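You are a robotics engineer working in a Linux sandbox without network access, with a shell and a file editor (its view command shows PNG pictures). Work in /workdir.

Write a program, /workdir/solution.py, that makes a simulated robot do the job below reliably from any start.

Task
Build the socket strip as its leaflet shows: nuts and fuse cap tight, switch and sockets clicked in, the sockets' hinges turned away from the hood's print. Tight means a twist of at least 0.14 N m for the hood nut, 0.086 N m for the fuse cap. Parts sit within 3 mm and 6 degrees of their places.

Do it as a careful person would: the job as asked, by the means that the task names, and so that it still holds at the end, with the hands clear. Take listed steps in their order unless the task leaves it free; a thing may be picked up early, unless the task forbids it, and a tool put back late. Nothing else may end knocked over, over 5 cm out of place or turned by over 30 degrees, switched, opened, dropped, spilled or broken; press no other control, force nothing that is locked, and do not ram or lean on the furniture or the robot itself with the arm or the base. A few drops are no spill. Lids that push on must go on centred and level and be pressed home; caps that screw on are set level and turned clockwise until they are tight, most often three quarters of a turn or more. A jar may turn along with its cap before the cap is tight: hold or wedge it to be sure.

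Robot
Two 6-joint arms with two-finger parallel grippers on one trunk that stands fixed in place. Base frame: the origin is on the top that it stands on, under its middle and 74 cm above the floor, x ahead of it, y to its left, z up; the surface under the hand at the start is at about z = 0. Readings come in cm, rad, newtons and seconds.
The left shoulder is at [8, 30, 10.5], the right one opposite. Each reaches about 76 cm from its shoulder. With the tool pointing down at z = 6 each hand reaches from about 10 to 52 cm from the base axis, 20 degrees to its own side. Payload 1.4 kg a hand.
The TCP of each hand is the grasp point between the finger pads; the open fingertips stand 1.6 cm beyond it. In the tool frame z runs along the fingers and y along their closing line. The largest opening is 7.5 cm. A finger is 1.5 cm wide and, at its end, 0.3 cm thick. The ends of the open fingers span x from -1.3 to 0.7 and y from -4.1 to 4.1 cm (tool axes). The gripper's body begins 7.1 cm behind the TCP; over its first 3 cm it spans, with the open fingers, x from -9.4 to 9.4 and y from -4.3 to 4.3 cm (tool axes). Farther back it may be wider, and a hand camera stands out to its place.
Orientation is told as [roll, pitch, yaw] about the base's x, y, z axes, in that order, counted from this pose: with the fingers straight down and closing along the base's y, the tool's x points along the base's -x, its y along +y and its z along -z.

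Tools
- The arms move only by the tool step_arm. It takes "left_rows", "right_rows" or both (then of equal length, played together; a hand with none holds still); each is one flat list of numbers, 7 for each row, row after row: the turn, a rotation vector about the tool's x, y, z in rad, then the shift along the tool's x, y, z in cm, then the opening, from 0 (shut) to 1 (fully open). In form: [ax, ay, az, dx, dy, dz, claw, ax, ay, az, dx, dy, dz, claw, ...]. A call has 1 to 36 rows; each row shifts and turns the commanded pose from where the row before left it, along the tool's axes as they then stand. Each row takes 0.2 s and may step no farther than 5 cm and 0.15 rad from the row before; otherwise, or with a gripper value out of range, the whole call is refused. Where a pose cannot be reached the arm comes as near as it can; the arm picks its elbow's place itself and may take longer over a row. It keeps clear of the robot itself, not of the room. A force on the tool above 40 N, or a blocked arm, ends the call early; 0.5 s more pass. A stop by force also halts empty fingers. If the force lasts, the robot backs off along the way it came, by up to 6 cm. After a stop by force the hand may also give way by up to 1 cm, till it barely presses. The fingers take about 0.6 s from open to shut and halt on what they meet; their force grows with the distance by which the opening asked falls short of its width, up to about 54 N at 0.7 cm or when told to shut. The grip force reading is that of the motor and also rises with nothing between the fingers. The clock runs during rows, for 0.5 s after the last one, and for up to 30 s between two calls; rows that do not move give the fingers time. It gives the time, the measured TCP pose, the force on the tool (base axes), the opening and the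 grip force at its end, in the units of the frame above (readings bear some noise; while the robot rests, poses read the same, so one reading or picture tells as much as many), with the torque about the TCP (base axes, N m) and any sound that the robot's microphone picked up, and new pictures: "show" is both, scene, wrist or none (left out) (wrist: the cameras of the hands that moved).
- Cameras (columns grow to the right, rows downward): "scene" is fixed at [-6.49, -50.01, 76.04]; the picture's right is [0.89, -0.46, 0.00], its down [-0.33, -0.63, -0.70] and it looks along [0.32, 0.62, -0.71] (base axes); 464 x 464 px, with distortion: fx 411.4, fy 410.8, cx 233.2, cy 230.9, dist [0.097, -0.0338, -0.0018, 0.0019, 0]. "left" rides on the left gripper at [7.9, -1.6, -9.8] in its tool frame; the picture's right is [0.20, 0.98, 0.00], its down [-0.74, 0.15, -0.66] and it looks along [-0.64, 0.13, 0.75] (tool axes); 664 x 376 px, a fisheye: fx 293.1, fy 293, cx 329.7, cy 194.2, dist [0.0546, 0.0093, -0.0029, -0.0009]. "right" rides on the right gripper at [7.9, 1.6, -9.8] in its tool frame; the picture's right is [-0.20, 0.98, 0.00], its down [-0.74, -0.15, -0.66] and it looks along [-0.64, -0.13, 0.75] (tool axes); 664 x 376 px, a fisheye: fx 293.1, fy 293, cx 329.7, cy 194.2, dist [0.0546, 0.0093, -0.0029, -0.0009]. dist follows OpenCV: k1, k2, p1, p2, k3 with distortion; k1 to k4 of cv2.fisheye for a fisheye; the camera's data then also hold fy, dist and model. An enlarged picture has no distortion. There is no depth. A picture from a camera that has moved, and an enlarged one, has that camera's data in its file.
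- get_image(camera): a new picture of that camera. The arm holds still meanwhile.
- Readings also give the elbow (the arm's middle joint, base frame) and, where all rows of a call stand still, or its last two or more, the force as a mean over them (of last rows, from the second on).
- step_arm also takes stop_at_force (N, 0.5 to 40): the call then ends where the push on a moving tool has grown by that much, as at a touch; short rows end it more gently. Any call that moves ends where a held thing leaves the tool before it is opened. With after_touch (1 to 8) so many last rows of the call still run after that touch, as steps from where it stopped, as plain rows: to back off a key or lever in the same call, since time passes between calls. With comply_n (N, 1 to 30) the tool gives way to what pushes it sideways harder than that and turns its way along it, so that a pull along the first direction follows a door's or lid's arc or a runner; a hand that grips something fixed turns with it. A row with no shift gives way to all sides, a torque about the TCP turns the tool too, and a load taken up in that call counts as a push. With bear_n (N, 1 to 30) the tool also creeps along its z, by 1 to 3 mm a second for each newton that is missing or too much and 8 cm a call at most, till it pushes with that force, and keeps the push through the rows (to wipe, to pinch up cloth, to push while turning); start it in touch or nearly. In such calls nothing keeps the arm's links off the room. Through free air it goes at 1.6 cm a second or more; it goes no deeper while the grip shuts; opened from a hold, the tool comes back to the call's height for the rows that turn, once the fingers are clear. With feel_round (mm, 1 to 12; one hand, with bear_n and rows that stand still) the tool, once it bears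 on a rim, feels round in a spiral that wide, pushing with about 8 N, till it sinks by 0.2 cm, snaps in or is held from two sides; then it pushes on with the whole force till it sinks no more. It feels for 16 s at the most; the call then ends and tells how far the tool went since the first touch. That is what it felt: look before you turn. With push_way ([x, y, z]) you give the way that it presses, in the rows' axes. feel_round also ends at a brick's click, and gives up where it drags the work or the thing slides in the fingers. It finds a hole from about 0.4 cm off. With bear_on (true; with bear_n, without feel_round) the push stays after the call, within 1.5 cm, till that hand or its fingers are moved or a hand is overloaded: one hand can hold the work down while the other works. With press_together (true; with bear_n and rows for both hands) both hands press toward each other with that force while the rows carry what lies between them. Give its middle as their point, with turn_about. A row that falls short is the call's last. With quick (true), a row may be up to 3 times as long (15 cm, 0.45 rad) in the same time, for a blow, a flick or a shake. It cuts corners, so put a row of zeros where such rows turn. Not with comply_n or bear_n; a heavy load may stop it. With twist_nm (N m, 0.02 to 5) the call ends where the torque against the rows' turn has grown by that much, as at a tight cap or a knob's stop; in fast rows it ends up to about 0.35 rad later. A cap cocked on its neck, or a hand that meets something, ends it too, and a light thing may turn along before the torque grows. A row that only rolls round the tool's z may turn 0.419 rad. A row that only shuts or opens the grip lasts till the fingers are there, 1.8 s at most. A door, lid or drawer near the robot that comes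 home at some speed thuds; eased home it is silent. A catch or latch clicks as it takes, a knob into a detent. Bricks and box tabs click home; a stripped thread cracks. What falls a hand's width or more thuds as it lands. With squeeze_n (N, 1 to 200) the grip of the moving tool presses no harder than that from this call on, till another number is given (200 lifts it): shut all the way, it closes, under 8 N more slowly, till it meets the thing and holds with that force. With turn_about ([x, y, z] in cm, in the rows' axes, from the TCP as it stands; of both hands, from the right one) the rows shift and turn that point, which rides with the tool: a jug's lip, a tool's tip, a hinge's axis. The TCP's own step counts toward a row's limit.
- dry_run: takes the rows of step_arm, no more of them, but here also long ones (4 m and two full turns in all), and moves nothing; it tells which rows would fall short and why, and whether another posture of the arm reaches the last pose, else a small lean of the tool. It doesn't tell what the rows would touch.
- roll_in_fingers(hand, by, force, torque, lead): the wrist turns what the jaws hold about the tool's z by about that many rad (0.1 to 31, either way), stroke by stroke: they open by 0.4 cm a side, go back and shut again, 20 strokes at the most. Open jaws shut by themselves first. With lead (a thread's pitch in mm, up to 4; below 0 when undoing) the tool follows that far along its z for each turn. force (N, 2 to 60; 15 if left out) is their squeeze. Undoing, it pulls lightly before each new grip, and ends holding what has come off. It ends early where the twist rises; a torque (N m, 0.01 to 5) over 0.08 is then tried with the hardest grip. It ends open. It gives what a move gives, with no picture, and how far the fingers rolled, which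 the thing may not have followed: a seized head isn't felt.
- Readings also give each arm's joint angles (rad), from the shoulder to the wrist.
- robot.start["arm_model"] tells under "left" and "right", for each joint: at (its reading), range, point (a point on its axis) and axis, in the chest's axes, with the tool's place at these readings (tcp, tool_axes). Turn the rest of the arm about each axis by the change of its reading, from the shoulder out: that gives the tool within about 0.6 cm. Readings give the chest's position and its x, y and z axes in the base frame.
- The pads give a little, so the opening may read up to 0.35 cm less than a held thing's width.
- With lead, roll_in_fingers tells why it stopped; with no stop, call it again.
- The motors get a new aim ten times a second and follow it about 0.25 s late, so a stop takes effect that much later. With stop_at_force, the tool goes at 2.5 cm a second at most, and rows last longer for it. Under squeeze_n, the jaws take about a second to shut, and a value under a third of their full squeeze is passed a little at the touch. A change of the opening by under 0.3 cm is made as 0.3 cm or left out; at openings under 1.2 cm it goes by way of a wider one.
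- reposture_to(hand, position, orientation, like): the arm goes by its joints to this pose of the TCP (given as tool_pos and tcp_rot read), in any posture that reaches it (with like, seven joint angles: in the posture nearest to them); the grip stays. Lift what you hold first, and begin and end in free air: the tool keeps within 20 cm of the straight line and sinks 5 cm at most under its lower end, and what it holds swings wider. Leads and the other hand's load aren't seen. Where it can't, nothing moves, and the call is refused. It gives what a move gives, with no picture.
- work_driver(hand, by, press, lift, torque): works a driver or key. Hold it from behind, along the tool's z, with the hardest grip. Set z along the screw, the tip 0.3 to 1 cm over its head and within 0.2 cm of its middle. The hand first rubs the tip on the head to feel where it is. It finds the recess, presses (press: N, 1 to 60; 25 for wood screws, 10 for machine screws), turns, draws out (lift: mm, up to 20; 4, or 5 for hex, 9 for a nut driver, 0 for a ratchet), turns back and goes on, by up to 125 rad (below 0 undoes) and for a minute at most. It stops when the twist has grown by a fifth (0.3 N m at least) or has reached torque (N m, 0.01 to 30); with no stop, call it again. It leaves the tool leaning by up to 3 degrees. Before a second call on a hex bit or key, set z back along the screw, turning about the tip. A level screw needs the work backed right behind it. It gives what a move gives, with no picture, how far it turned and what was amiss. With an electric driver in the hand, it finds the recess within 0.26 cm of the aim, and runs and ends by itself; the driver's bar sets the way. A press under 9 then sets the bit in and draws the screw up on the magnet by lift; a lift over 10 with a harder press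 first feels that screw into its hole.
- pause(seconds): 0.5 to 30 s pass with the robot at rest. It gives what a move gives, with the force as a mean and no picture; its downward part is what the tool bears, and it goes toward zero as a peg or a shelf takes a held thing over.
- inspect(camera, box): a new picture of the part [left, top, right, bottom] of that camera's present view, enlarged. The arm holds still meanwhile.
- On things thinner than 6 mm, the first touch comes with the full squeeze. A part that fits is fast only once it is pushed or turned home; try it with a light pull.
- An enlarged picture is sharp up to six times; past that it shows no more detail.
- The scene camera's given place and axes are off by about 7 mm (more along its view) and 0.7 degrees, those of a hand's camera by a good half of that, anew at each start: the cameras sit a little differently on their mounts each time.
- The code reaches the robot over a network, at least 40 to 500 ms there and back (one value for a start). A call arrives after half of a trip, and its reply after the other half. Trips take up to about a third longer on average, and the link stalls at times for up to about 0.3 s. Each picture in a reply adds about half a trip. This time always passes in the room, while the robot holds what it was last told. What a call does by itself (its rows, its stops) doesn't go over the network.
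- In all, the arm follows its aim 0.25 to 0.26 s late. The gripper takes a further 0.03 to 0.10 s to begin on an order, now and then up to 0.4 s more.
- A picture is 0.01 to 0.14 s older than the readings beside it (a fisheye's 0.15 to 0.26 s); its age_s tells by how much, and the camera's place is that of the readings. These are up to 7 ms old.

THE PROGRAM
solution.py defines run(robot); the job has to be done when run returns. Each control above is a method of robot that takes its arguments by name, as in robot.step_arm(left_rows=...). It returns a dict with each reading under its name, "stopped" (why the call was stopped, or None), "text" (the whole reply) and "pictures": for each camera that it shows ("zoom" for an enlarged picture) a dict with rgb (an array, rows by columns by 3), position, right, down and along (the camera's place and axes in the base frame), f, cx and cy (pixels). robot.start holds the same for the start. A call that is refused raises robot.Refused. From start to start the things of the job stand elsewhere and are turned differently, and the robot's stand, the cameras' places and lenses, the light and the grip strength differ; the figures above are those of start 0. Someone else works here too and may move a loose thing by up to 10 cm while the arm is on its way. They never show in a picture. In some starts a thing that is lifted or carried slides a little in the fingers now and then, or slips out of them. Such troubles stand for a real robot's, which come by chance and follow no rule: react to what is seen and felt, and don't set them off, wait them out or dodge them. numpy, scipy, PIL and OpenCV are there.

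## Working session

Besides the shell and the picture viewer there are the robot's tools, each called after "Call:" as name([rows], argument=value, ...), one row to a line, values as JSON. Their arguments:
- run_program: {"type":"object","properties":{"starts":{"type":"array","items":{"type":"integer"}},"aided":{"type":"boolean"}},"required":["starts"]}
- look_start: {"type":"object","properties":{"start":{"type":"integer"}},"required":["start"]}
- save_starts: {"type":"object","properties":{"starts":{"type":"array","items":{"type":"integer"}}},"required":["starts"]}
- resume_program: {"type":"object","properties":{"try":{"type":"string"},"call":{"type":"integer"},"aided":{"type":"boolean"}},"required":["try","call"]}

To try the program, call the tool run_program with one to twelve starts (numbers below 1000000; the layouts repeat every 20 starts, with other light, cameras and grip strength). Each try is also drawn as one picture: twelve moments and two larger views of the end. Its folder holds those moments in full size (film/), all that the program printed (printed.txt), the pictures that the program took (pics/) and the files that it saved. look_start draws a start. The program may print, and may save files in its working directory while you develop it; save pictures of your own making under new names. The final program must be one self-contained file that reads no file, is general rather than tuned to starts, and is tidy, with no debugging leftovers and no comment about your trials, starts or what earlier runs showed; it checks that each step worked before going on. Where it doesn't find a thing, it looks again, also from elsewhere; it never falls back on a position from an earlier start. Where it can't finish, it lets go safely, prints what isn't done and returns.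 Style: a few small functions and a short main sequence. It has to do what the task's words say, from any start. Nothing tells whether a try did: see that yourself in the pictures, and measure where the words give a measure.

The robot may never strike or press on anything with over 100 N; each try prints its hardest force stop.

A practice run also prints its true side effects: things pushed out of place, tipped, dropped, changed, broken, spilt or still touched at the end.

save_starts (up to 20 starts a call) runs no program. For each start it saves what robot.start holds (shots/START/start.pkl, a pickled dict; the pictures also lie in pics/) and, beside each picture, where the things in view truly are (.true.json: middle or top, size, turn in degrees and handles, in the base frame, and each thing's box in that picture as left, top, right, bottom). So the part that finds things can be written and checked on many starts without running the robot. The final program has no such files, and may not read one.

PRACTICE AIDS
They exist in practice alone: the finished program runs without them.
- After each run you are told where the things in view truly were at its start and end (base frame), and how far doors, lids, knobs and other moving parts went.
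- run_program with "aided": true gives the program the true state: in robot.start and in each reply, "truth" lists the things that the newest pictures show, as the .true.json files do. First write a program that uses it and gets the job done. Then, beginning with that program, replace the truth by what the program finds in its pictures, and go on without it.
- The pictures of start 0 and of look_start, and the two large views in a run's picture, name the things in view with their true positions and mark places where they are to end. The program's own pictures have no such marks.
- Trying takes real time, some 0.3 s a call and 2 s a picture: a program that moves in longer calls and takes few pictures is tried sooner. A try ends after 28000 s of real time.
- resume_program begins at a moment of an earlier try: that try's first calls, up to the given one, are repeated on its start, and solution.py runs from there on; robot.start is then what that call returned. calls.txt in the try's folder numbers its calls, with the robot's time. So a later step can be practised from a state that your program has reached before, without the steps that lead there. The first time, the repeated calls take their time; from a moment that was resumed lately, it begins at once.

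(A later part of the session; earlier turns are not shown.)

```bash
cd /workdir; cat src/f_parts.py src/g_top.py src/h_scene.py src/i_motion.py
```

```text
# ---------------------------------------------------------------- the parts and where they are


class Part:
    """A part of the kit. It is at frame; seat is its place on the strip, and it looks the same each symmetry degrees."""

    def __init__(self, kind, shape, symmetry, seat=None, name=None):
        self.kind, self.name, self.shape, self.symmetry, self.seat = kind, name or kind, shape, symmetry, seat
        self.low, self.high = shape.points.min(0), shape.points.max(0)
        self.centre, self.radius = (self.low + self.high) / 2, norm(shape.points[:, :2], axis=1).max()
        self.is_long = self.radius > 4
        self.frame, self.entered = None, False

    @property
    def body(self):
        return Body(self.shape, self.frame)

    @property
    def middle(self):
        return apply(self.frame, self.centre)

    def ends(self, frame):
        return apply(frame, [(x, 0, self.high[2] / 2) for x in (self.low[0], self.high[0])])

    def is_near(self, frame, distance, degrees):
        turn, period = heading(inv(self.frame) @ frame), self.symmetry or 1
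        return norm((frame - self.frame)[:2, 3]) < distance and abs((turn + period / 2) % period - period / 2) < degrees


def kit():
    """The parts in the order in which the leaflet puts them on the base."""
    bars = [Part("bar", bar_shape(colour), 180, shift(4.2, y, 0.3), f"{name} bar") for name, (y, colour) in LANES.items()]
    return [*bars,
            Part("gland", gland_shape(), 360, shift(-15, 0, 0.3)),
            Part("block", block_shape(), 180, shift(SWITCH_X, 0, 0.3)),
            Part("hood", hood_shape(), 360, shift(z=0.3)),
            *(Part("nut", nut_shape(), 0, shift(x, 0, 4.1)) for x in STUDS),
            Part("fuse", fuse_shape(), 0, shift(TUBE, 0, 2.4)),
            Part("cap", cap_shape(), 0, shift(TUBE, 0, 4.27)),
            Part("switch", switch_shape(), 360, shift(SWITCH_X, 0, 2.32)),
            *(Part("socket", socket_shape(), 360, shift(x, 0, 1.77)) for x in SOCKET_XS)]


def flat(frame):
    return shift(*frame[:2, 3]) @ spin(z=heading(frame))


class Calibration:
    """A Kalman filter over the arms' errors and the places of the parts that lie on the table."""

    def __init__(self, arms, parts):
        self.arms = arms
        self.rows = {arm: slice(9 * i, 9 * i + 9) for i, arm in enumerate(arms)}
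        self.rows.update({part: slice(18 + 3 * i, 21 + 3 * i) for i, part in enumerate(parts)})
        self.spread = np.zeros((18 + 3 * len(parts),) * 2)
        self.last = {arm: arm.read for arm in arms}
        for arm in arms:
            # In the posture that an arm starts in, its offsets turn the tool but hardly shift it.
            causes = np.eye(9)
            causes[6:, :6] = -arm.chain.motion(arm.read)[1][:3]
            causes *= [0.01, 0.02, 0.025, 0.06, 0.03, 0.04, 0.3, 0.2, 0.25]
            self.spread[self.rows[arm], self.rows[arm]] = causes @ causes.T
        for part in parts:
            self.forget(part)

    def forget(self, part, distance=1.0, degrees=8.0):
        rows = self.rows[part]
        self.spread[rows], self.spread[:, rows] = 0, 0
        self.spread[rows, rows] = np.diag(np.square([distance, distance, np.radians(degrees)]))

    def doubt(self, arm):
        """By how many rad an arm's hand may be turned from where it is thought to be."""
        rates = np.c_[arm.chain.motion(arm.read)[1][3:], np.zeros((3, 3))]
        return np.sqrt(np.trace(rates @ self.spread[self.rows[arm], self.rows[arm]] @ rates.T) / 2)

    def expect(self, picture, part):
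        """How the part's pose as seen changes with the filter's numbers, and that pose's covariance."""
        arm = picture.arm
        own = self.rows[arm].start + np.arange(6)
        self.spread[own, own] += 0.003 ** 2 * np.minimum(norm(picture.read - self.last[arm]), 1)
        self.last[arm] = picture.read
        motion = arm.chain.motion(picture.read + arm.error[:6])[1]
        shifts = motion[:3] + np.cross(motion[3:].T, part.frame[:3, 3] - picture.tool[:3, 3]).T
        back = part.frame[:3, :3].T
        rates = np.zeros((6, len(self.spread)))
        rates[:, self.rows[arm]] = -np.block([[back @ shifts, back], [back @ motion[3:], np.zeros((3, 3))]])
        rates[[0, 1, 5], self.rows[part]] = np.eye(3)
        length, width, _ = part.high - part.low
        ray = np.r_[apply(inv(part.frame), picture.eye) * 0.05 / width, 0, 0, 0]
        flaws = np.outer(ray, ray) + leeway(0.06, 0.2 + 3 / np.array([width, length, length]))
        return rates, rates @ self.spread @ rates.T + flaws

    def learn(self, picture, part, fit):
        rates, spread = self.expect(picture, part)
        gain = self.spread @ rates.T @ inv(spread)
        change = gain @ twist(inv(part.frame) @ fit.frame)
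        self.spread -= gain @ (spread - inv(fit.info)) @ gain.T
        for thing, rows in self.rows.items():
            if thing in self.arms:
                thing.error = thing.error + change[rows]
            elif thing.frame is not None:
                thing.frame = thing.frame @ pose([*change[rows][:2], 0], [0, 0, change[rows][2]])
        picture.update()


def find_fingers(picture):
    """Correct the place of a hand's camera by where the fingers show in its picture."""
    fits = []
    for depth in np.linspace(-1.5, 1.5, 7):
        fingers = Body(picture.fingers.shape, shift(*depth * picture.frame[:3, 2]) @ picture.tool)
        frame = slide(picture, fingers, [], 1.3)
        fits.append(refine(picture, fingers._replace(frame=frame), [], frame, leeway(0.6, 0.3), (20, 12, 6, 3)))
    if best(fits).quality > GOOD:
        picture.arm.mount = inv(best(fits).frame) @ picture.frame
    return best(fits).quality > GOOD
# ---------------------------------------------------------------- spotting parts by colour, as seen from above

GRID = 3  # points per cm
# The colour by which each part is spotted, and the height at which it shows.
SIGNS = {"base": (FLOOR, 0.4), "hood": (WHITE, 3.6), "strip": (WHITE, 3.9), "socket": (NAVY, 3.1),
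         "switch": (RED, 2.4), "block": (ORANGE, 1.3), "cap": (YELLOW, 1.3), "holder": (WOOD, 1.2),
         "gland": (BLACK, 1.5), "nut": (BLACK, 1), **{f"{name} bar": (colour, 0.6) for name, (_, colour) in LANES.items()}}


def tones(colours):
    """Two hues, which shadows leave alone, and the brightness of colours."""
    return np.log(np.asarray(colours, np.float32) + 8) @ np.float32([[1, 0, 1 / 3], [-1, -1, 1 / 3], [0, 1, 1 / 3]])


def level_grid(low, high, z):
    return np.stack(np.meshgrid(*[np.arange(a, b, 1 / GRID) for a, b in zip(low, high)], z), -1)[:, :, 0]


def visibility(picture, points):
    """How well a picture shows each point of a grid: best from right above, not at all behind the hand."""
    way = points - picture.eye
    free = cv2.remap(picture.free, picture.pixels(points).astype(np.float32), None, cv2.INTER_NEAREST)
    return free * (way @ picture.frame[:3, 2] > 1) * (way[..., 2] / norm(way, axis=2)) ** 4


def clarity(picture, part, frame):
    """How well a picture would show the part at the frame; above 0.1 only with both its ends in view."""
    return (visibility(picture, part.ends(frame)[None]).min()
            + 0.1 * visibility(picture, apply(frame, part.shape.points)[None]).mean())


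def likeness(pictures, points, colour):
    """How much each point of a grid has the colour, from 0 to 1."""
    key, total, weights = tones(colour), 0, 1e-4
    tolerance = np.r_[[0.025 + 0.46 * norm((key - tones(MAT))[:2])] * 2, 0.8]
    for picture in pictures:
        seen = cv2.remap(picture.tones, picture.pixels(points).astype(np.float32), None, cv2.INTER_LINEAR)
        weight = visibility(picture, points) ** 2
        total, weights = total + weight * np.exp(-np.square((seen - key) / tolerance).sum(2)), weights + weight
    return np.float32(total / weights)


def within(part, frame, points, margin):
    """Which points lie over or under a part that is at the frame."""
    local = apply(inv(frame), points)[..., :2]
    return ((local > part.low[:2] - margin) & (local < part.high[:2] + margin)).all(-1)


def stencil(patch, yaw):
    """A filter that counts for the footprint of a patch of points at the yaw, and against the ring round it."""
    half = int((norm(patch[:, :2], axis=1).max() + 2) * GRID)
    inside = np.zeros((2 * half + 1,) * 2, np.uint8)
    corners = apply(spin(z=yaw), patch)[:, :2] * GRID + half
    cv2.fillConvexPoly(inside, cv2.convexHull(np.int32(corners * 16)), 1, shift=4)
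    away = cv2.distanceTransform(1 - inside, cv2.DIST_L2, 3) / GRID
    ring = (away > 0.7) & (away < 1.8)
    return np.float32(inside / inside.sum() - ring / ring.sum())


def likely_places(pictures, part, middle, reach, others):
    """The few places within reach of the middle that look most like the part: a score and frames to try for each."""
    colour, height = SIGNS[part.name]
    patch = np.vstack([solid.points for solid in part.shape.solids if solid.colour == colour])
    centre = (patch.min(0) + patch.max(0)) / 2 * [1, 1, 0]
    points = level_grid(middle - reach - part.radius, middle + reach + part.radius, height)
    field = likeness(pictures, points, colour)
    for other in others:
        field[within(other, other.frame, points, 0.1)] = 0
    yaws, step = (np.arange(0, 180, 3), 180) if part.is_long else ([0, 45, 90, 135], 30)
    scores = np.array([cv2.filter2D(field, -1, stencil(patch - centre, yaw), borderType=cv2.BORDER_CONSTANT) for yaw in yaws])
    best = scores.max(0) * (np.abs(points[..., :2] - middle) < reach).all(2)
    places, least = [], max(0.4 * best.max(), 0.08)
    while len(places) < 8 and best.max() > least:
        at = np.unravel_index(best.argmax(), best.shape)
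        place = shift(*points[at][:2]) @ spin(z=yaws[scores[:, at[0], at[1]].argmax()])
        places.append((best[at], [place @ spin(z=turn) @ shift(*-centre) for turn in range(0, part.symmetry or 1, step)]))
        best[within(part, place @ shift(*-centre), points, 1)] = 0
    return places
# ---------------------------------------------------------------- what is known of the workplace


class Scene:
    """The arms and the parts. Parts that are seated become one shape with the strip."""

    def __init__(self, robot):
        self.robot = robot
        self.arms = [Arm(robot, hand) for hand in ("left", "right")]
        self.arms[0].partner, self.arms[1].partner = self.arms[::-1]
        self.strip, self.holder = Part("base", base_shape(), 360), Part("holder", holder_shape(), 90)
        self.kit = kit()
        self.fuse = next(part for part in self.kit if part.kind == "fuse")
        self.parts = [self.strip, self.holder, *self.kit]
        self.calibration = Calibration(self.arms, self.parts)
        self.seated, self.spots = [], []
        self.set_workplace(None)

    def set_workplace(self, frame):
        """Note where the leaflet stands, and with it all else that is fixed."""
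        self.workplace, self.fixtures = frame, []
        for shapes, place in ((mount_shapes(), shift()), (workplace_shapes(), frame)):
            for shape in shapes if place is not None else []:
                self.fixtures.append(Part("fixture", shape, 360))
                self.fixtures[-1].frame = place

    def lying(self, but=None):
        """The parts that are known to be on the table."""
        held = [arm.load for arm in self.arms]
        return [part for part in self.parts if part.frame is not None and part is not but and part not in held]

    def obstacles(self, but):
        return self.lying(but) + self.fixtures

    def seat(self, part):
        self.seated.append(part)
        part.frame = None
        solids = [moved(each.seat, solid) for each in self.seated for solid in each.shape.solids]
        self.strip.shape = Shape(solids + base_shape().solids)
        if part.kind == "hood":
            self.strip.name = "strip"

    def around(self, picture, body):
        """The bodies that may hide a body in the picture, or show behind it."""
        arm = picture.arm
        bodies = [part.body for part in self.lying()]
        if arm.load:
            bodies.append(Body(arm.load.shape, picture.tool @ arm.grip))
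        low, high = picture.bounds(body)
        near = [picture.fingers]
        for other in bodies:
            first, last = picture.bounds(other)
            if other.shape is not body.shape and (first < high).all() and (last > low).all():
                near.append(other)
        return near

    def match(self, picture, body, spread):
        """Fit a body whose pose has this covariance: roughly first if it may be far off."""
        others, prior = self.around(picture, body), body.frame
        reach = min(2.5 * np.sqrt(np.diag(spread)[:3].max()), np.ptp(body.shape.points, axis=0).max() / 2 + 0.3, 4)
        if reach > 0.6:
            body = body._replace(frame=slide(picture, body, others, reach))
        fit = refine(picture, body, others, prior, spread, (20, 12, 6, 3))
        if np.ptp(body.shape.points[:, 0]) > 10:
            frame = scan(picture, body._replace(frame=fit.frame), others, 6)
            way = shift((inv(fit.frame) @ frame)[0, 3])
            if abs(way[0, 3]) > 0.1:
                fit = best([fit, refine(picture, body._replace(frame=frame), others, prior @ way, spread)])
        return fit

    def measure(self, picture, part, least=GOOD):
        """Fit a part where it is thought to be; a good fit corrects its place and the arm's error."""
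        fit = self.match(picture, part.body, self.calibration.expect(picture, part)[1])
        seen = inv(picture.tool) @ fit.frame
        if fit.quality > least:
            if not part.is_near(fit.frame, 0.9, 8):
                self.calibration.forget(part, 3, 10)
            self.calibration.learn(picture, part, fit)
        return fit._replace(frame=picture.tool @ seen)

    def spot(self, pictures, part, middle, reach, closely=False):
        """The best fit of a part that stands within reach of the middle; closely, in a new picture of each likely place."""
        found, others = [(0, Fit(None, 0, 0, None))], self.obstacles(but=part)
        for score, frames in likely_places(pictures, part, middle[:2], reach, others)[:3 if closely else 8]:
            if score + SURE < max(merit for merit, _ in found) - 0.2:
                break
            picture = max(pictures, key=lambda picture: clarity(picture, part, frames[0]))
            if closely:
                picture = picture.arm.picture(apply(frames[0], part.centre), part.radius + 2.5)
            doubt = np.degrees(self.calibration.doubt(picture.arm))
            spread = leeway([0.5, 0.5, 0.12 + 0.3 * doubt], [1 + doubt, 1 + doubt, 3 if part.is_long else 10])
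            fit = best(self.match(picture, Body(part.shape, frame), spread) for frame in frames)
            if fit.count > 12 and not any(within(other, other.frame, apply(fit.frame, part.centre), 0) for other in others):
                found.append((score + fit.quality, fit))
        return max(found, key=lambda pair: pair[0])[1]

    def place(self, part, frame, pictures):
        """Take a part to stand at about the frame, and measure it in the pictures that show it."""
        part.frame = flat(frame)
        self.calibration.forget(part, 3, 10)
        for picture in sorted(pictures, key=lambda picture: -clarity(picture, part, part.frame))[:8]:
            if (visibility(picture, apply(part.frame, part.shape.points)[None]) > 0.1).mean() > 0.75:
                self.measure(picture, part)
                for each in pictures:
                    each.update()
        if part is self.holder:
            self.fuse.frame = part.frame @ shift(z=0.4)
# ---------------------------------------------------------------- moving

CRUISE = 7.5  # the height at which fingertips and loads cross the table
ROOM = 0.04  # rad that joints keep from their limits


def lowest(arm, frame):
    """The height of the lowest point of the hand and its load with the tool at the frame."""
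    points = hand_shape(round(arm.opening, 1)).points
    if arm.load:
        points = np.vstack([points, apply(arm.grip, arm.load.shape.points)])
    return apply(frame, points)[:, 2].min()


def raised(arm, frame, height=CRUISE):
    """The frame lifted till all is above the height, and leaned outward as far as the joints need it."""
    x, y, _ = frame[:3, 3] - arm.chain.foot
    axis = np.array([y, -x, 0]) / np.hypot(x, y)
    for inward, lean in itertools.product((0, 3, 6), np.radians(np.arange(0, 50, 2))):
        leaned = pose(frame[:3, 3] + inward * np.cross(axis, [0, 0, 1]), pose(turn=axis * lean)[:3, :3] @ frame[:3, :3])
        leaned = shift(z=max(height - lowest(arm, leaned), 0)) @ leaned
        if arm.room(leaned) > ROOM / 2:
            return leaned
    raise Failure("the arm cannot rise there")


def straight(arm, start, end, step=2.5):
    """Joint angles along the straight way between two frames."""
    way = twist(inv(start) @ end)
    count = 1 + int(max(norm(way[:3]) / step, norm(way[3:]) / 0.14))
    frames = [start @ pose(*np.split(way * share / count, 2)) for share in range(1, count)]
    return [*(arm.solve(frame) for frame in frames if arm.room(frame) > -1), arm.solve(end)]


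def leading(arm, route):
    """The route with its end pushed on by as much as friction keeps the joints back."""
    before = [arm.read, *route][-2]
    return [*route[:-1], route[-1] + DRAG * np.tanh((route[-1] - before) / 0.003)]


def upright_way(arm, frame):
    """Joint angles from the frame straight up, as far as the joints allow, and on to the height for crossing."""
    top = raised(arm, frame)
    rungs = [shift(z=z) @ frame for z in np.arange(0, min(top[2, 3] - frame[2, 3], 4.6), 1.5)]
    rungs = [frame, *itertools.takewhile(lambda rung: arm.room(rung) > 0, rungs[1:])]
    return [*map(arm.solve, rungs), *straight(arm, rungs[-1], top)]


def way_to(arm, frame):
    """The route up, across the table and down to the frame."""
    up, down = upright_way(arm, arm.tool), upright_way(arm, frame)[::-1]
    between = np.linspace(up[-1], down[0], 2 + int(np.abs(up[-1] - down[0]).max() / 0.4))[1:-1]
    return [*up[1:], *(arm.solve(raised(arm, arm.tool_at(angles), CRUISE - 0.5)) for angles in between), *down]


def travel(arm, frame):
    route = leading(arm, way_to(arm, frame))
    if not arm.play([*route, route[-1]]):
        raise Failure("the arm was stopped on its way")


def move(arm, frame, step=2.5, **options):
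    return arm.play(leading(arm, straight(arm, arm.tool, frame, step)), **options)


def shaking(route, first, last, shoulder=1.0):
    """The route with a shake on it that frees the joints from friction; its size goes from first to last."""
    sizes = np.linspace(first, last, len(route)) * (-1) ** np.arange(len(route))
    return [*(np.array(route) + sizes[:, None] * DRAG * [1, shoulder, -1, 1, 1, 1]), route[-1]]


def settle(arm, frame, tolerance=0.08, tries=3):
    """Bring the tool right to the frame."""
    goal = aim = arm.solve(frame)
    for _ in range(tries):
        miss = twist(inv(frame) @ arm.tool)
        if norm(miss[:2]) < tolerance and abs(miss[2]) < 2 * tolerance and norm(miss[3:]) < 0.01:
            break
        arm.play(shaking([aim] * 8, 1.8, 0.6))
        aim = aim + 0.5 * (goal - arm.read)


def ease_up(arm, height):
    """Rise straight up with the joints kept free, so that the hand does not swerve."""
    rungs = [shift(z=z) @ arm.tool for z in np.linspace(0, height, 2 + int(abs(height) / 0.35))[1:]]
    route = [arm.solve(rung) for rung in itertools.takewhile(lambda rung: arm.room(rung) > -0.02, rungs)]
    arm.play(shaking(route or [arm.read], 1.2, 1.2))


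def pushing(arm, angles, force):
    """The aim that makes the soft joints push the tool down with the force while they stand at the angles."""
    return angles - force * arm.chain.motion(angles + arm.error[:6])[1][2] / STIFFNESS


def press(arm, force):
    """Push straight down with the force, and let up again."""
    arm.play([pushing(arm, arm.read, share * force) for share in (0.2, 0.4, 0.6, 0.8, 1, 1, 1)])
    arm.play([pushing(arm, arm.read, share * force) for share in (0.6, 0.3, 0)])


def set_fingers(arm, opening, **options):
    arm.opening = opening
    arm.play([arm.aim], **options)


def park(arm):
    """Fold the arm up, out of the other's way."""
    side = np.sign(arm.chain.foot[1])
    spot = pointing(arm.chain.foot + [21, 5 * side, 21], 13 * side, 30)
    if norm((arm.tool - spot)[:3, 3]) > 4:
        travel(arm, spot)
```

```bash
cd /workdir; cat src/j_plan.py src/k_search.py src/l_work.py
```

```text
# ---------------------------------------------------------------- choosing an arm and a grip

# In a part's frame: where the fingertips go, which way the tool faces, and the part's width between the fingers.
Hold = namedtuple("Hold", "tips yaw width")
HOLDS = {
    "bar": [Hold((0, 0, 0.3), yaw, 0.6) for yaw in (0, 180)],
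    "gland": [Hold((-2.05, 0, 0.7), 0, 2.77), Hold((-1.5, 0, 0.75), 180, 2.77)],
    "block": [Hold((0, 0, 0.7), yaw, 1.8 if yaw % 180 else 3.8) for yaw in range(0, 360, 90)],
    "hood": [Hold((0, 0, 1.6), yaw, 6) for yaw in (0, 180)],
    "nut": [Hold((0, 0, 0.3), yaw, 2.14) for yaw in range(0, 360, 30)],
    "fuse": [Hold((0, 0, 2.1), yaw, 0.6) for yaw in range(0, 360, 30)],
    "cap": [Hold((0, 0, 0.6), yaw, 1.94) for yaw in range(0, 360, 30)],
    "switch": [Hold((0, 0, 1.35), yaw, 3.3) for yaw in (0, 180)],
    "socket": [Hold((0, 0, 2.95), yaw, 4.35) for yaw in (90, 270)],
}
TILTS, LEANS = (0, 10, 20, 30, 40, -15, -30), (0, 8, -8, 16, -16)
Grip = namedtuple("Grip", "cost arm hold tilt lean gape goal", defaults=[0, 0, None, None])


def tool_for(hold, tilt=0, lean=0):
    """The tool's pose in the part's frame, tilted about the fingers' closing line and leaned to a side."""
    rise = np.abs(np.sin(np.radians([tilt, lean]))) @ [0.5, hold.width / 3 * (hold.tips[2] < 1)]
    return shift(z=rise) @ pointing(hold.tips, hold.yaw, tilt) @ spin(x=lean) @ shift(z=-FINGERTIP)


def holding(part, grip):
    """The tool's pose once the fingers are shut. Only a bar is narrow enough to follow their lean."""
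    return tool_for(grip.hold, grip.tilt, 0 if part.kind == "bar" else grip.lean)


def clearance(scene, part, tool, width):
    """The gap, up to 1 cm, between the hand and everything but the part."""
    hand = hand_shape(round(width, 1))
    gap = min(1, 3 * apply(tool, hand.points)[:, 2].min())
    for other in scene.obstacles(but=part):
        if other.shape.gap(apply(inv(other.frame), tool[None, :3, 3]), 17) < 17:
            gap = other.shape.gap(apply(inv(other.frame) @ tool, hand.wire), gap)
            gap = hand.gap(apply(inv(tool) @ other.frame, other.shape.points), gap)
    return gap


def risk(scene, arm, part, tool, width, rise=2.5):
    """How undesirable it is to have the hand there and rise from there: infinite if it cannot be."""
    room = arm.room(tool)
    room = min(room, arm.room(shift(z=rise) @ tool)) if room > 0 else 0
    gap = clearance(scene, part, tool, width) if room > ROOM / 2 else -1
    if gap < -0.4:
        return np.inf
    snags = sum(np.exp(-norm(arm.solve(tool) - snag) ** 2 / 0.15) for snag in arm.snags)
    cramped = max(15 - norm((tool[:3, 3] - arm.chain.foot)[:2]), 0) / 2
    return 0.15 / room + 10 * (1 - gap) ** 3 + 20 * snags + cramped


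def ranked(grips):
    return sorted((grip for grip in grips if grip.cost < np.inf), key=lambda grip: grip.cost)


def leaning(grips):
    return [grip._replace(cost=grip.cost + (lean / 5) ** 2, lean=lean) for grip in grips for lean in LEANS]


def taking(scene, part, start, grips, most=8):
    """The best of the grips that can be had with the part at the start; among others the fingers open less."""
    found = []
    for grip in ranked(grips):
        if len(found) >= most and grip.cost > found[most - 1].cost:
            break
        for spare, extra in ((1.4, 0), (0.7, 2)):
            gape = min(grip.hold.width + spare, WIDEST)
            cost = risk(scene, grip.arm, part, start @ tool_for(grip.hold, grip.tilt, grip.lean), gape, 1.8)
            found = ranked([*found, grip._replace(cost=grip.cost + cost + extra, gape=gape)])
            if cost < 3:
                break
    return found[:most]


def leaving(scene, part, grip, goals):
    """The grip with the best of the goals for it to leave the part at."""
    costs = [risk(scene, grip.arm, part, goal @ holding(part, grip), grip.hold.width + 0.3) for goal in goals]
    return grip._replace(cost=grip.cost + min(costs), goal=goals[np.argmin(costs)])


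def seating_grips(scene, part):
    """The grips with which the part can be brought to the mouth of its seat: upright, unless the part is round."""
    mouth = shift(z=FITS[part.kind].entry) @ scene.strip.frame @ part.seat
    goals = [mouth @ spin(z=turn) for turn in range(0, 360, part.symmetry or 30)]
    holds, grips = HOLDS[part.kind], []
    for arm, tilt in itertools.product(scene.arms, [0] if part.symmetry else TILTS[:3]):
        if part.symmetry:
            grips += [leaving(scene, part, Grip(0, arm, hold), goals) for hold in holds]
        elif part.kind == "fuse" or len(yaw_span(arm, apply(mouth, (0, 0, 0.5)))) > 12:
            grip = leaving(scene, part, Grip((tilt / 8) ** 2, arm, holds[0], tilt), goals)
            grips += [grip._replace(hold=hold, goal=grip.goal @ spin(z=-hold.yaw)) for hold in holds]
    return ranked(grips)


def yaw_span(arm, point):
    """The longest run of headings, clockwise in steps of 10 degrees, in which the hand can stand over a point."""
    runs = itertools.groupby(range(360, -361, -10), lambda yaw: arm.room(pointing(point, yaw)) > 0.08)
    return max((list(yaws) for fine, yaws in runs if fine), key=len, default=[])


def free_places(scene, part):
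    """Poses on the open table between the arms and the strip where the part would have room."""
    x, y = scene.strip.frame[:2, 3]
    spots = itertools.product(np.arange(17, x + 13, 2.0), np.arange(y - 28, y + 28, 2.0))
    places = [shift(*spot) @ spin(z=turn) for spot in spots for turn in range(0, 360, 30)]
    outline = part.shape.points * [1, 1, 0] if part.is_long else disc(part.radius, [0], MAT, sides=8).points
    outline = np.vstack([outline * share + [0, 0, 0.2] for share in (0, 0.3, 0.6, 1)])[::1 + len(outline) // 20]
    points = np.array([apply(place, outline) for place in places])
    room = np.full(len(places), 2.5)
    for other in scene.obstacles(but=part):
        local = apply(inv(other.frame), points)
        outside = np.maximum(other.low - local, local - other.high)[..., :2]
        room = np.minimum(room, norm(np.maximum(outside, 0), axis=2).min(1))
    return [place for place, gap in zip(places, room) if gap >= max(np.sort(room)[-200], 1)]


def relay_grips(scene, part, seating):
    """Grips that bring the part to a free place from which a seating grip can take it."""
    grips = [Grip((tilt / 15) ** 2, arm, hold, tilt) for arm in scene.arms for hold in HOLDS[part.kind] for tilt in TILTS]
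    seating = [grip for grip in seating if grip.cost < seating[0].cost + 2][:None if part.symmetry else 1]
    places, found = free_places(scene, part), []
    ease = [max(grip.arm.room(place @ tool_for(grip.hold, grip.tilt)) for grip in seating) for place in places]
    for grip in taking(scene, part, part.frame, leaning(grips) if part.symmetry else grips):
        tool = holding(part, grip)
        merit = [min(room, grip.arm.room(place @ tool), 0.3) - 0.002 * norm((place - part.frame)[:2, 3])
                 for place, room in zip(places, ease)]
        goals = [places[index] for index in np.argsort(merit)[-12:]]
        goals = [goal for goal in goals if any(then.cost < seating[0].cost + 3 for then in taking(scene, part, goal, seating, 1))]
        found += [leaving(scene, part, grip, goals)] if goals else []
    return ranked(found)


def can_reach(scene, arm, tool):
    """Whether the arm can get to a pose without meeting the robot, once the other arm is out of the way."""
    for other in scene.arms:
        if other is not arm:
            park(other)
    with contextlib.suppress(Failure):
        return arm.allows(way_to(arm, tool))


def choose_grip(scene, part):
    """The grip to take a part with, and whether it can seat the part; if not, it has a free place as its goal."""
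    seating = seating_grips(scene, part)
    options = [(grip, True) for grip in taking(scene, part, part.frame, leaning(seating) if part.kind == "bar" else seating)]
    if seating and part is not scene.fuse and (not options or options[0][0].cost > seating[0].cost + 6):
        options += [(grip._replace(cost=grip.cost + seating[0].cost + 3), False) for grip in relay_grips(scene, part, seating)]
    for grip, direct in sorted(options, key=lambda option: option[0].cost):
        if can_reach(scene, grip.arm, part.frame @ tool_for(grip.hold, grip.tilt, grip.lean)):
            return grip, direct
    raise Failure(f"no hand can take the {part.name}")
# ---------------------------------------------------------------- finding things

# The order in which parts are looked for: those that could be taken for others come first.
SEARCH_ORDER = ["hood", "socket", "switch", "block", "cap", "holder", "bar", "nut", "gland"]
WORK_AREA = (-26, 2.5, 0), np.array([26, 34.5])  # its middle, from the leaflet's foot, and half its size
EYE_HEIGHT = 26


def viewpoints(scene, points, earlier):
    """Arms and tool poses for looking at points on the table: the best first, and not as pictures were taken before."""
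    middle, options = np.mean(points, axis=0) * [1, 1, 0], []
    arms = [arm for arm in scene.arms if arm.load] or scene.arms
    for arm, yaw, tilt, side in itertools.product(arms, range(0, 360, 20), (-15, 0, 15, 30, 45), (-0.45, 0, 0.45)):
        tool = pointing((0, 0, 0), yaw, tilt)
        ray = (tool @ arm.mount)[:3, :3] @ (side, -0.45, 1)
        tool = shift(*middle + EYE_HEIGHT * ray / ray[2] - (tool @ arm.mount)[:3, 3]) @ tool
        tool = shift(z=max(CRUISE + 1 - lowest(arm, tool), 0)) @ tool
        if arm.room(tool) > ROOM and norm((tool[:3, 3] - arm.chain.foot)[:2]) > 21:
            across, down, depth = apply(inv(tool @ arm.mount), points).T
            angles, hidden = arm.solve(tool), arm.load is not None and arm.load.kind == "hood" and not side
            cost = 25 * (1 - (ray[2] / norm(ray)) ** 4) + 12 * np.hypot(across / depth, 1.8 * (down / depth + 0.45)).max()
            cost += sum(15 * max(1 - norm(angles - picture.read), 0) for picture in earlier if picture.arm is arm)
            options.append((cost + 2 * norm(angles - arm.read) + 50 * hidden, arm, tool))
    return [option[1:] for option in sorted(options, key=lambda option: option[0])]


def view(scene, points, earlier=()):
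    """A list with a wide picture of points on the table; it is empty if no hand can get there."""
    for arm, tool in viewpoints(scene, points, earlier)[:12]:
        if clearance(scene, arm.load, tool, WIDEST) == 1 and can_reach(scene, arm, tool):
            if not arm.load:
                arm.opening = WIDEST
            with contextlib.suppress(Failure):
                travel(arm, tool)
            return [arm.picture(apply(arm.tool @ arm.mount, (0, 0, 10)), 1000)]
    return []


def search(scene, part):
    """Look for a part round where it was, and then all over the work area; returns the pictures that this took."""
    part = scene.holder if part is scene.fuse else part
    near = [] if part.frame is None else [part.ends(part.frame)] * 4
    pictures = []
    for points in near + [[spot] for spot in scene.spots] * 2:
        for _ in range(3):
            pictures += view(scene, points, pictures)
            fit = scene.spot(pictures[-1:], part, np.mean(points, axis=0), 18) if pictures else None
            if not fit or fit.quality < GOOD - 0.1 * (part is scene.strip):
                break
            if fit.quality > GOOD + 0.05 and clarity(pictures[-1], part, fit.frame) > 0.3:
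                scene.place(part, fit.frame, pictures[-2:])
                return pictures
            points = part.ends(fit.frame)
    raise Failure(f"the {part.name} is not to be seen")


def find_workplace(scene, pictures):
    """The workplace reaches from the yellow line on the base's right to the wooden foot of the leaflet behind it."""
    x, y = scene.strip.frame[:2, 3]
    ahead, right = level_grid((x + 10, y - 14), (x + 36, y + 14), 0), level_grid((x - 15, y - 44), (x + 15, y - 18), 0)
    wood, yellow = likeness(pictures, ahead, WOOD).mean(0), likeness(pictures, right, YELLOW).mean(1)
    rise = wood[GRID:] - wood[:-GRID]
    if min(rise.max(), yellow.max()) < 0.08:
        raise Failure("the bounds of the workplace are not to be seen")
    scene.set_workplace(shift(ahead[0, rise.argmax(), 0], right[yellow.argmax(), 0, 1] + 31.1))


def survey(scene):
    """Find the base, look over the work area round it and note where the parts are."""
    for arm in scene.arms:
        arm.reset_aim()
        park(arm)
        if not any(find_fingers(arm.picture(arm.tool[:3, 3], radius)) for radius in (5.6, 7, 4.8)):
            raise Failure(f"the {arm.hand} camera does not show its fingers")
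    scene.spots = [(32, y, 0) for y in (20, 5, 35, -10, 50, -25)]
    pictures = search(scene, scene.strip)
    rows = [[(x, y, 0) for x in (-18, -2, 14)][::way] for y, way in ((28, 1), (10, -1), (-8, 1), (-26, -1))]
    scene.spots = list(scene.strip.frame[:3, 3] + np.vstack(rows))
    for spot in scene.spots[::-1]:
        pictures += view(scene, [spot])
    scene.place(scene.strip, scene.strip.frame, pictures)
    find_workplace(scene, pictures)
    parts = [part for kind in SEARCH_ORDER for part in scene.parts if part.kind == kind]
    for part in parts:
        fit = scene.spot(pictures, part, apply(scene.workplace, WORK_AREA[0]), WORK_AREA[1])
        if fit.quality > GOOD + 0.05:
            scene.place(part, fit.frame, pictures)
    find_workplace(scene, pictures)
    for part in parts:
        if part.frame is None:
            search(scene, part)


def confirm(scene, arm, part, least):
    """Look closely at a part under the hand and correct its place; returns whether it was seen there."""
    in_holder = part is scene.fuse and part.frame[2, 3] < 1
    part = scene.holder if in_holder else part
    picture = arm.picture(part.middle, max(part.radius + 1.5, 4.5))
    scene.calibration.forget(part, 0.4, 4)
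    fit = scene.match(picture, part.body, scene.calibration.expect(picture, part)[1])
    if part.frame[2, 3] < 0.2 and part.radius < 4:
        rival = scene.spot([picture], part, part.middle, 2.5)
        if rival.quality > max(fit.quality + 0.015, least) and not part.is_near(rival.frame, 0.5, 10):
            fit, part.frame = rival, flat(rival.frame)
    if fit.quality > least:
        scene.measure(picture, part, FAIR)
    if in_holder:
        scene.fuse.frame = part.frame @ shift(z=0.4)
    return fit.quality > least
# ---------------------------------------------------------------- picking and placing

SQUEEZE = {"fuse": 15, "hood": 30}
HARDEST = 200


def in_fingers(arm, along, turn):
    """The covariance of the load's pose: it can slide along the pads and turn about the closing line."""
    back = np.kron(np.eye(2), arm.grip[:3, :3].T)
    return back @ leeway([along, 0.07, 0.6 * along], [0.2 + 0.25 * turn, turn, 0.5 + 0.25 * turn]) @ back.T


def measure_load(scene, picture, along, turn):
    """Fit the part in the hand; a good fit corrects the grip."""
    arm = picture.arm
    fit = scene.match(picture, Body(arm.load.shape, picture.tool @ arm.grip), in_fingers(arm, along, turn))
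    if fit.quality > GOOD:
        arm.grip = inv(picture.tool) @ fit.frame
    return fit.quality > GOOD


def look_at_load(scene, arm):
    """Find how the load lies in the fingers, even if it has slid."""
    part = arm.load
    picture = arm.picture(apply(arm.tool @ arm.grip, (part.low + part.high) / 2), max(part.radius + 1.5, 4))
    return measure_load(scene, picture, 0.2, 1) or measure_load(scene, picture, 0.6, 10)


def grasp(arm, tool, width, squeeze):
    """Bring the open fingers round something that is so wide, and close them."""
    move(arm, shift(z=0.25) @ tool)
    settle(arm, tool, 0.12, 2)
    if norm((arm.tool - tool)[:3, 3]) > 0.5:
        arm.snags.append(arm.read)
        raise Failure(f"the {arm.hand} hand does not get to its grip")
    set_fingers(arm, 0, squeeze_n=squeeze)
    if abs(arm.width + 0.05 - width) > 0.4:
        set_fingers(arm, min(max(width, arm.width) + 1, WIDEST))
        raise Failure(f"the {arm.hand} fingers missed their grip")


def reach_for(scene, part, grip, least):
    """Bring the open hand over a part; returns whether that is seen where it was thought to be."""
    before, tool = part.frame, tool_for(grip.hold, grip.tilt, grip.lean)
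    grip.arm.opening = grip.gape
    travel(grip.arm, raised(grip.arm, part.frame @ tool, part.frame[2, 3] + part.high[2] + 1))
    if not confirm(scene, grip.arm, part, least):
        search(scene, part)
        return False
    return part.is_near(before, 1.5, 12)


def pick(scene, part, grip):
    arm = grip.arm
    grasp(arm, part.frame @ tool_for(grip.hold, grip.tilt, grip.lean), grip.hold.width, SQUEEZE.get(part.kind, 45))
    # The pads centre the part; the rest is as the hand has met it.
    ideal, met = inv(holding(part, grip)), inv(arm.tool) @ part.frame
    along, _, down = apply(met, grip.hold.tips) - apply(ideal, grip.hold.tips)
    arm.load, arm.grip = part, shift(along, 0, down) @ ideal
    if part.frame[2, 3] > 0.2:
        ease_up(arm, 2)
    travel(arm, raised(arm, arm.tool))
    if not look_at_load(scene, arm):
        raise Failure(f"the {part.name} is not to be seen in the fingers")


def release(arm):
    """Open the fingers a little round the load."""
    part = arm.load
    part.frame, arm.load = arm.tool @ arm.grip, None
    arm.play([arm.read])
    set_fingers(arm, WIDEST if part.kind == "hood" else max(arm.width + 0.8, 1.3))


def let_go(arm):
    """Release the load and draw the fingers off it."""
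    part = arm.load
    release(arm)
    ease_up(arm, apply(part.frame, part.shape.points)[:, 2].max() - lowest(arm, arm.tool) + 0.8)


def put_down(scene, arm, place):
    part = arm.load
    travel(arm, shift(z=1) @ place @ inv(arm.grip))
    arm.play(shaking(straight(arm, arm.tool, shift(z=-0.15) @ place @ inv(arm.grip), 0.2), 1.2, 0.6))
    let_go(arm)
    part.frame = flat(part.frame)


def fetch(scene, part):
    """Take the part in a grip that can seat it, by way of a free place if need be; returns the arm."""
    least = 0.8 if part.kind == "hood" else SURE
    for _ in range(7):
        for arm in scene.arms:
            if arm.load is part:
                return arm
        if part.frame is None:
            search(scene, part)
        grip, direct = choose_grip(scene, part)
        if direct:
            part.seat = inv(scene.strip.frame) @ shift(z=-FITS[part.kind].entry) @ grip.goal
        if not reach_for(scene, part, grip, least if part.frame[2, 3] < 0.2 or part is scene.fuse else FAIR):
            least = FAIR + 0.07
            continue
        pick(scene, part, grip)
        if not direct:
            put_down(scene, grip.arm, grip.goal)
    raise Failure(f"the {part.name} cannot be brought to hand")
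```

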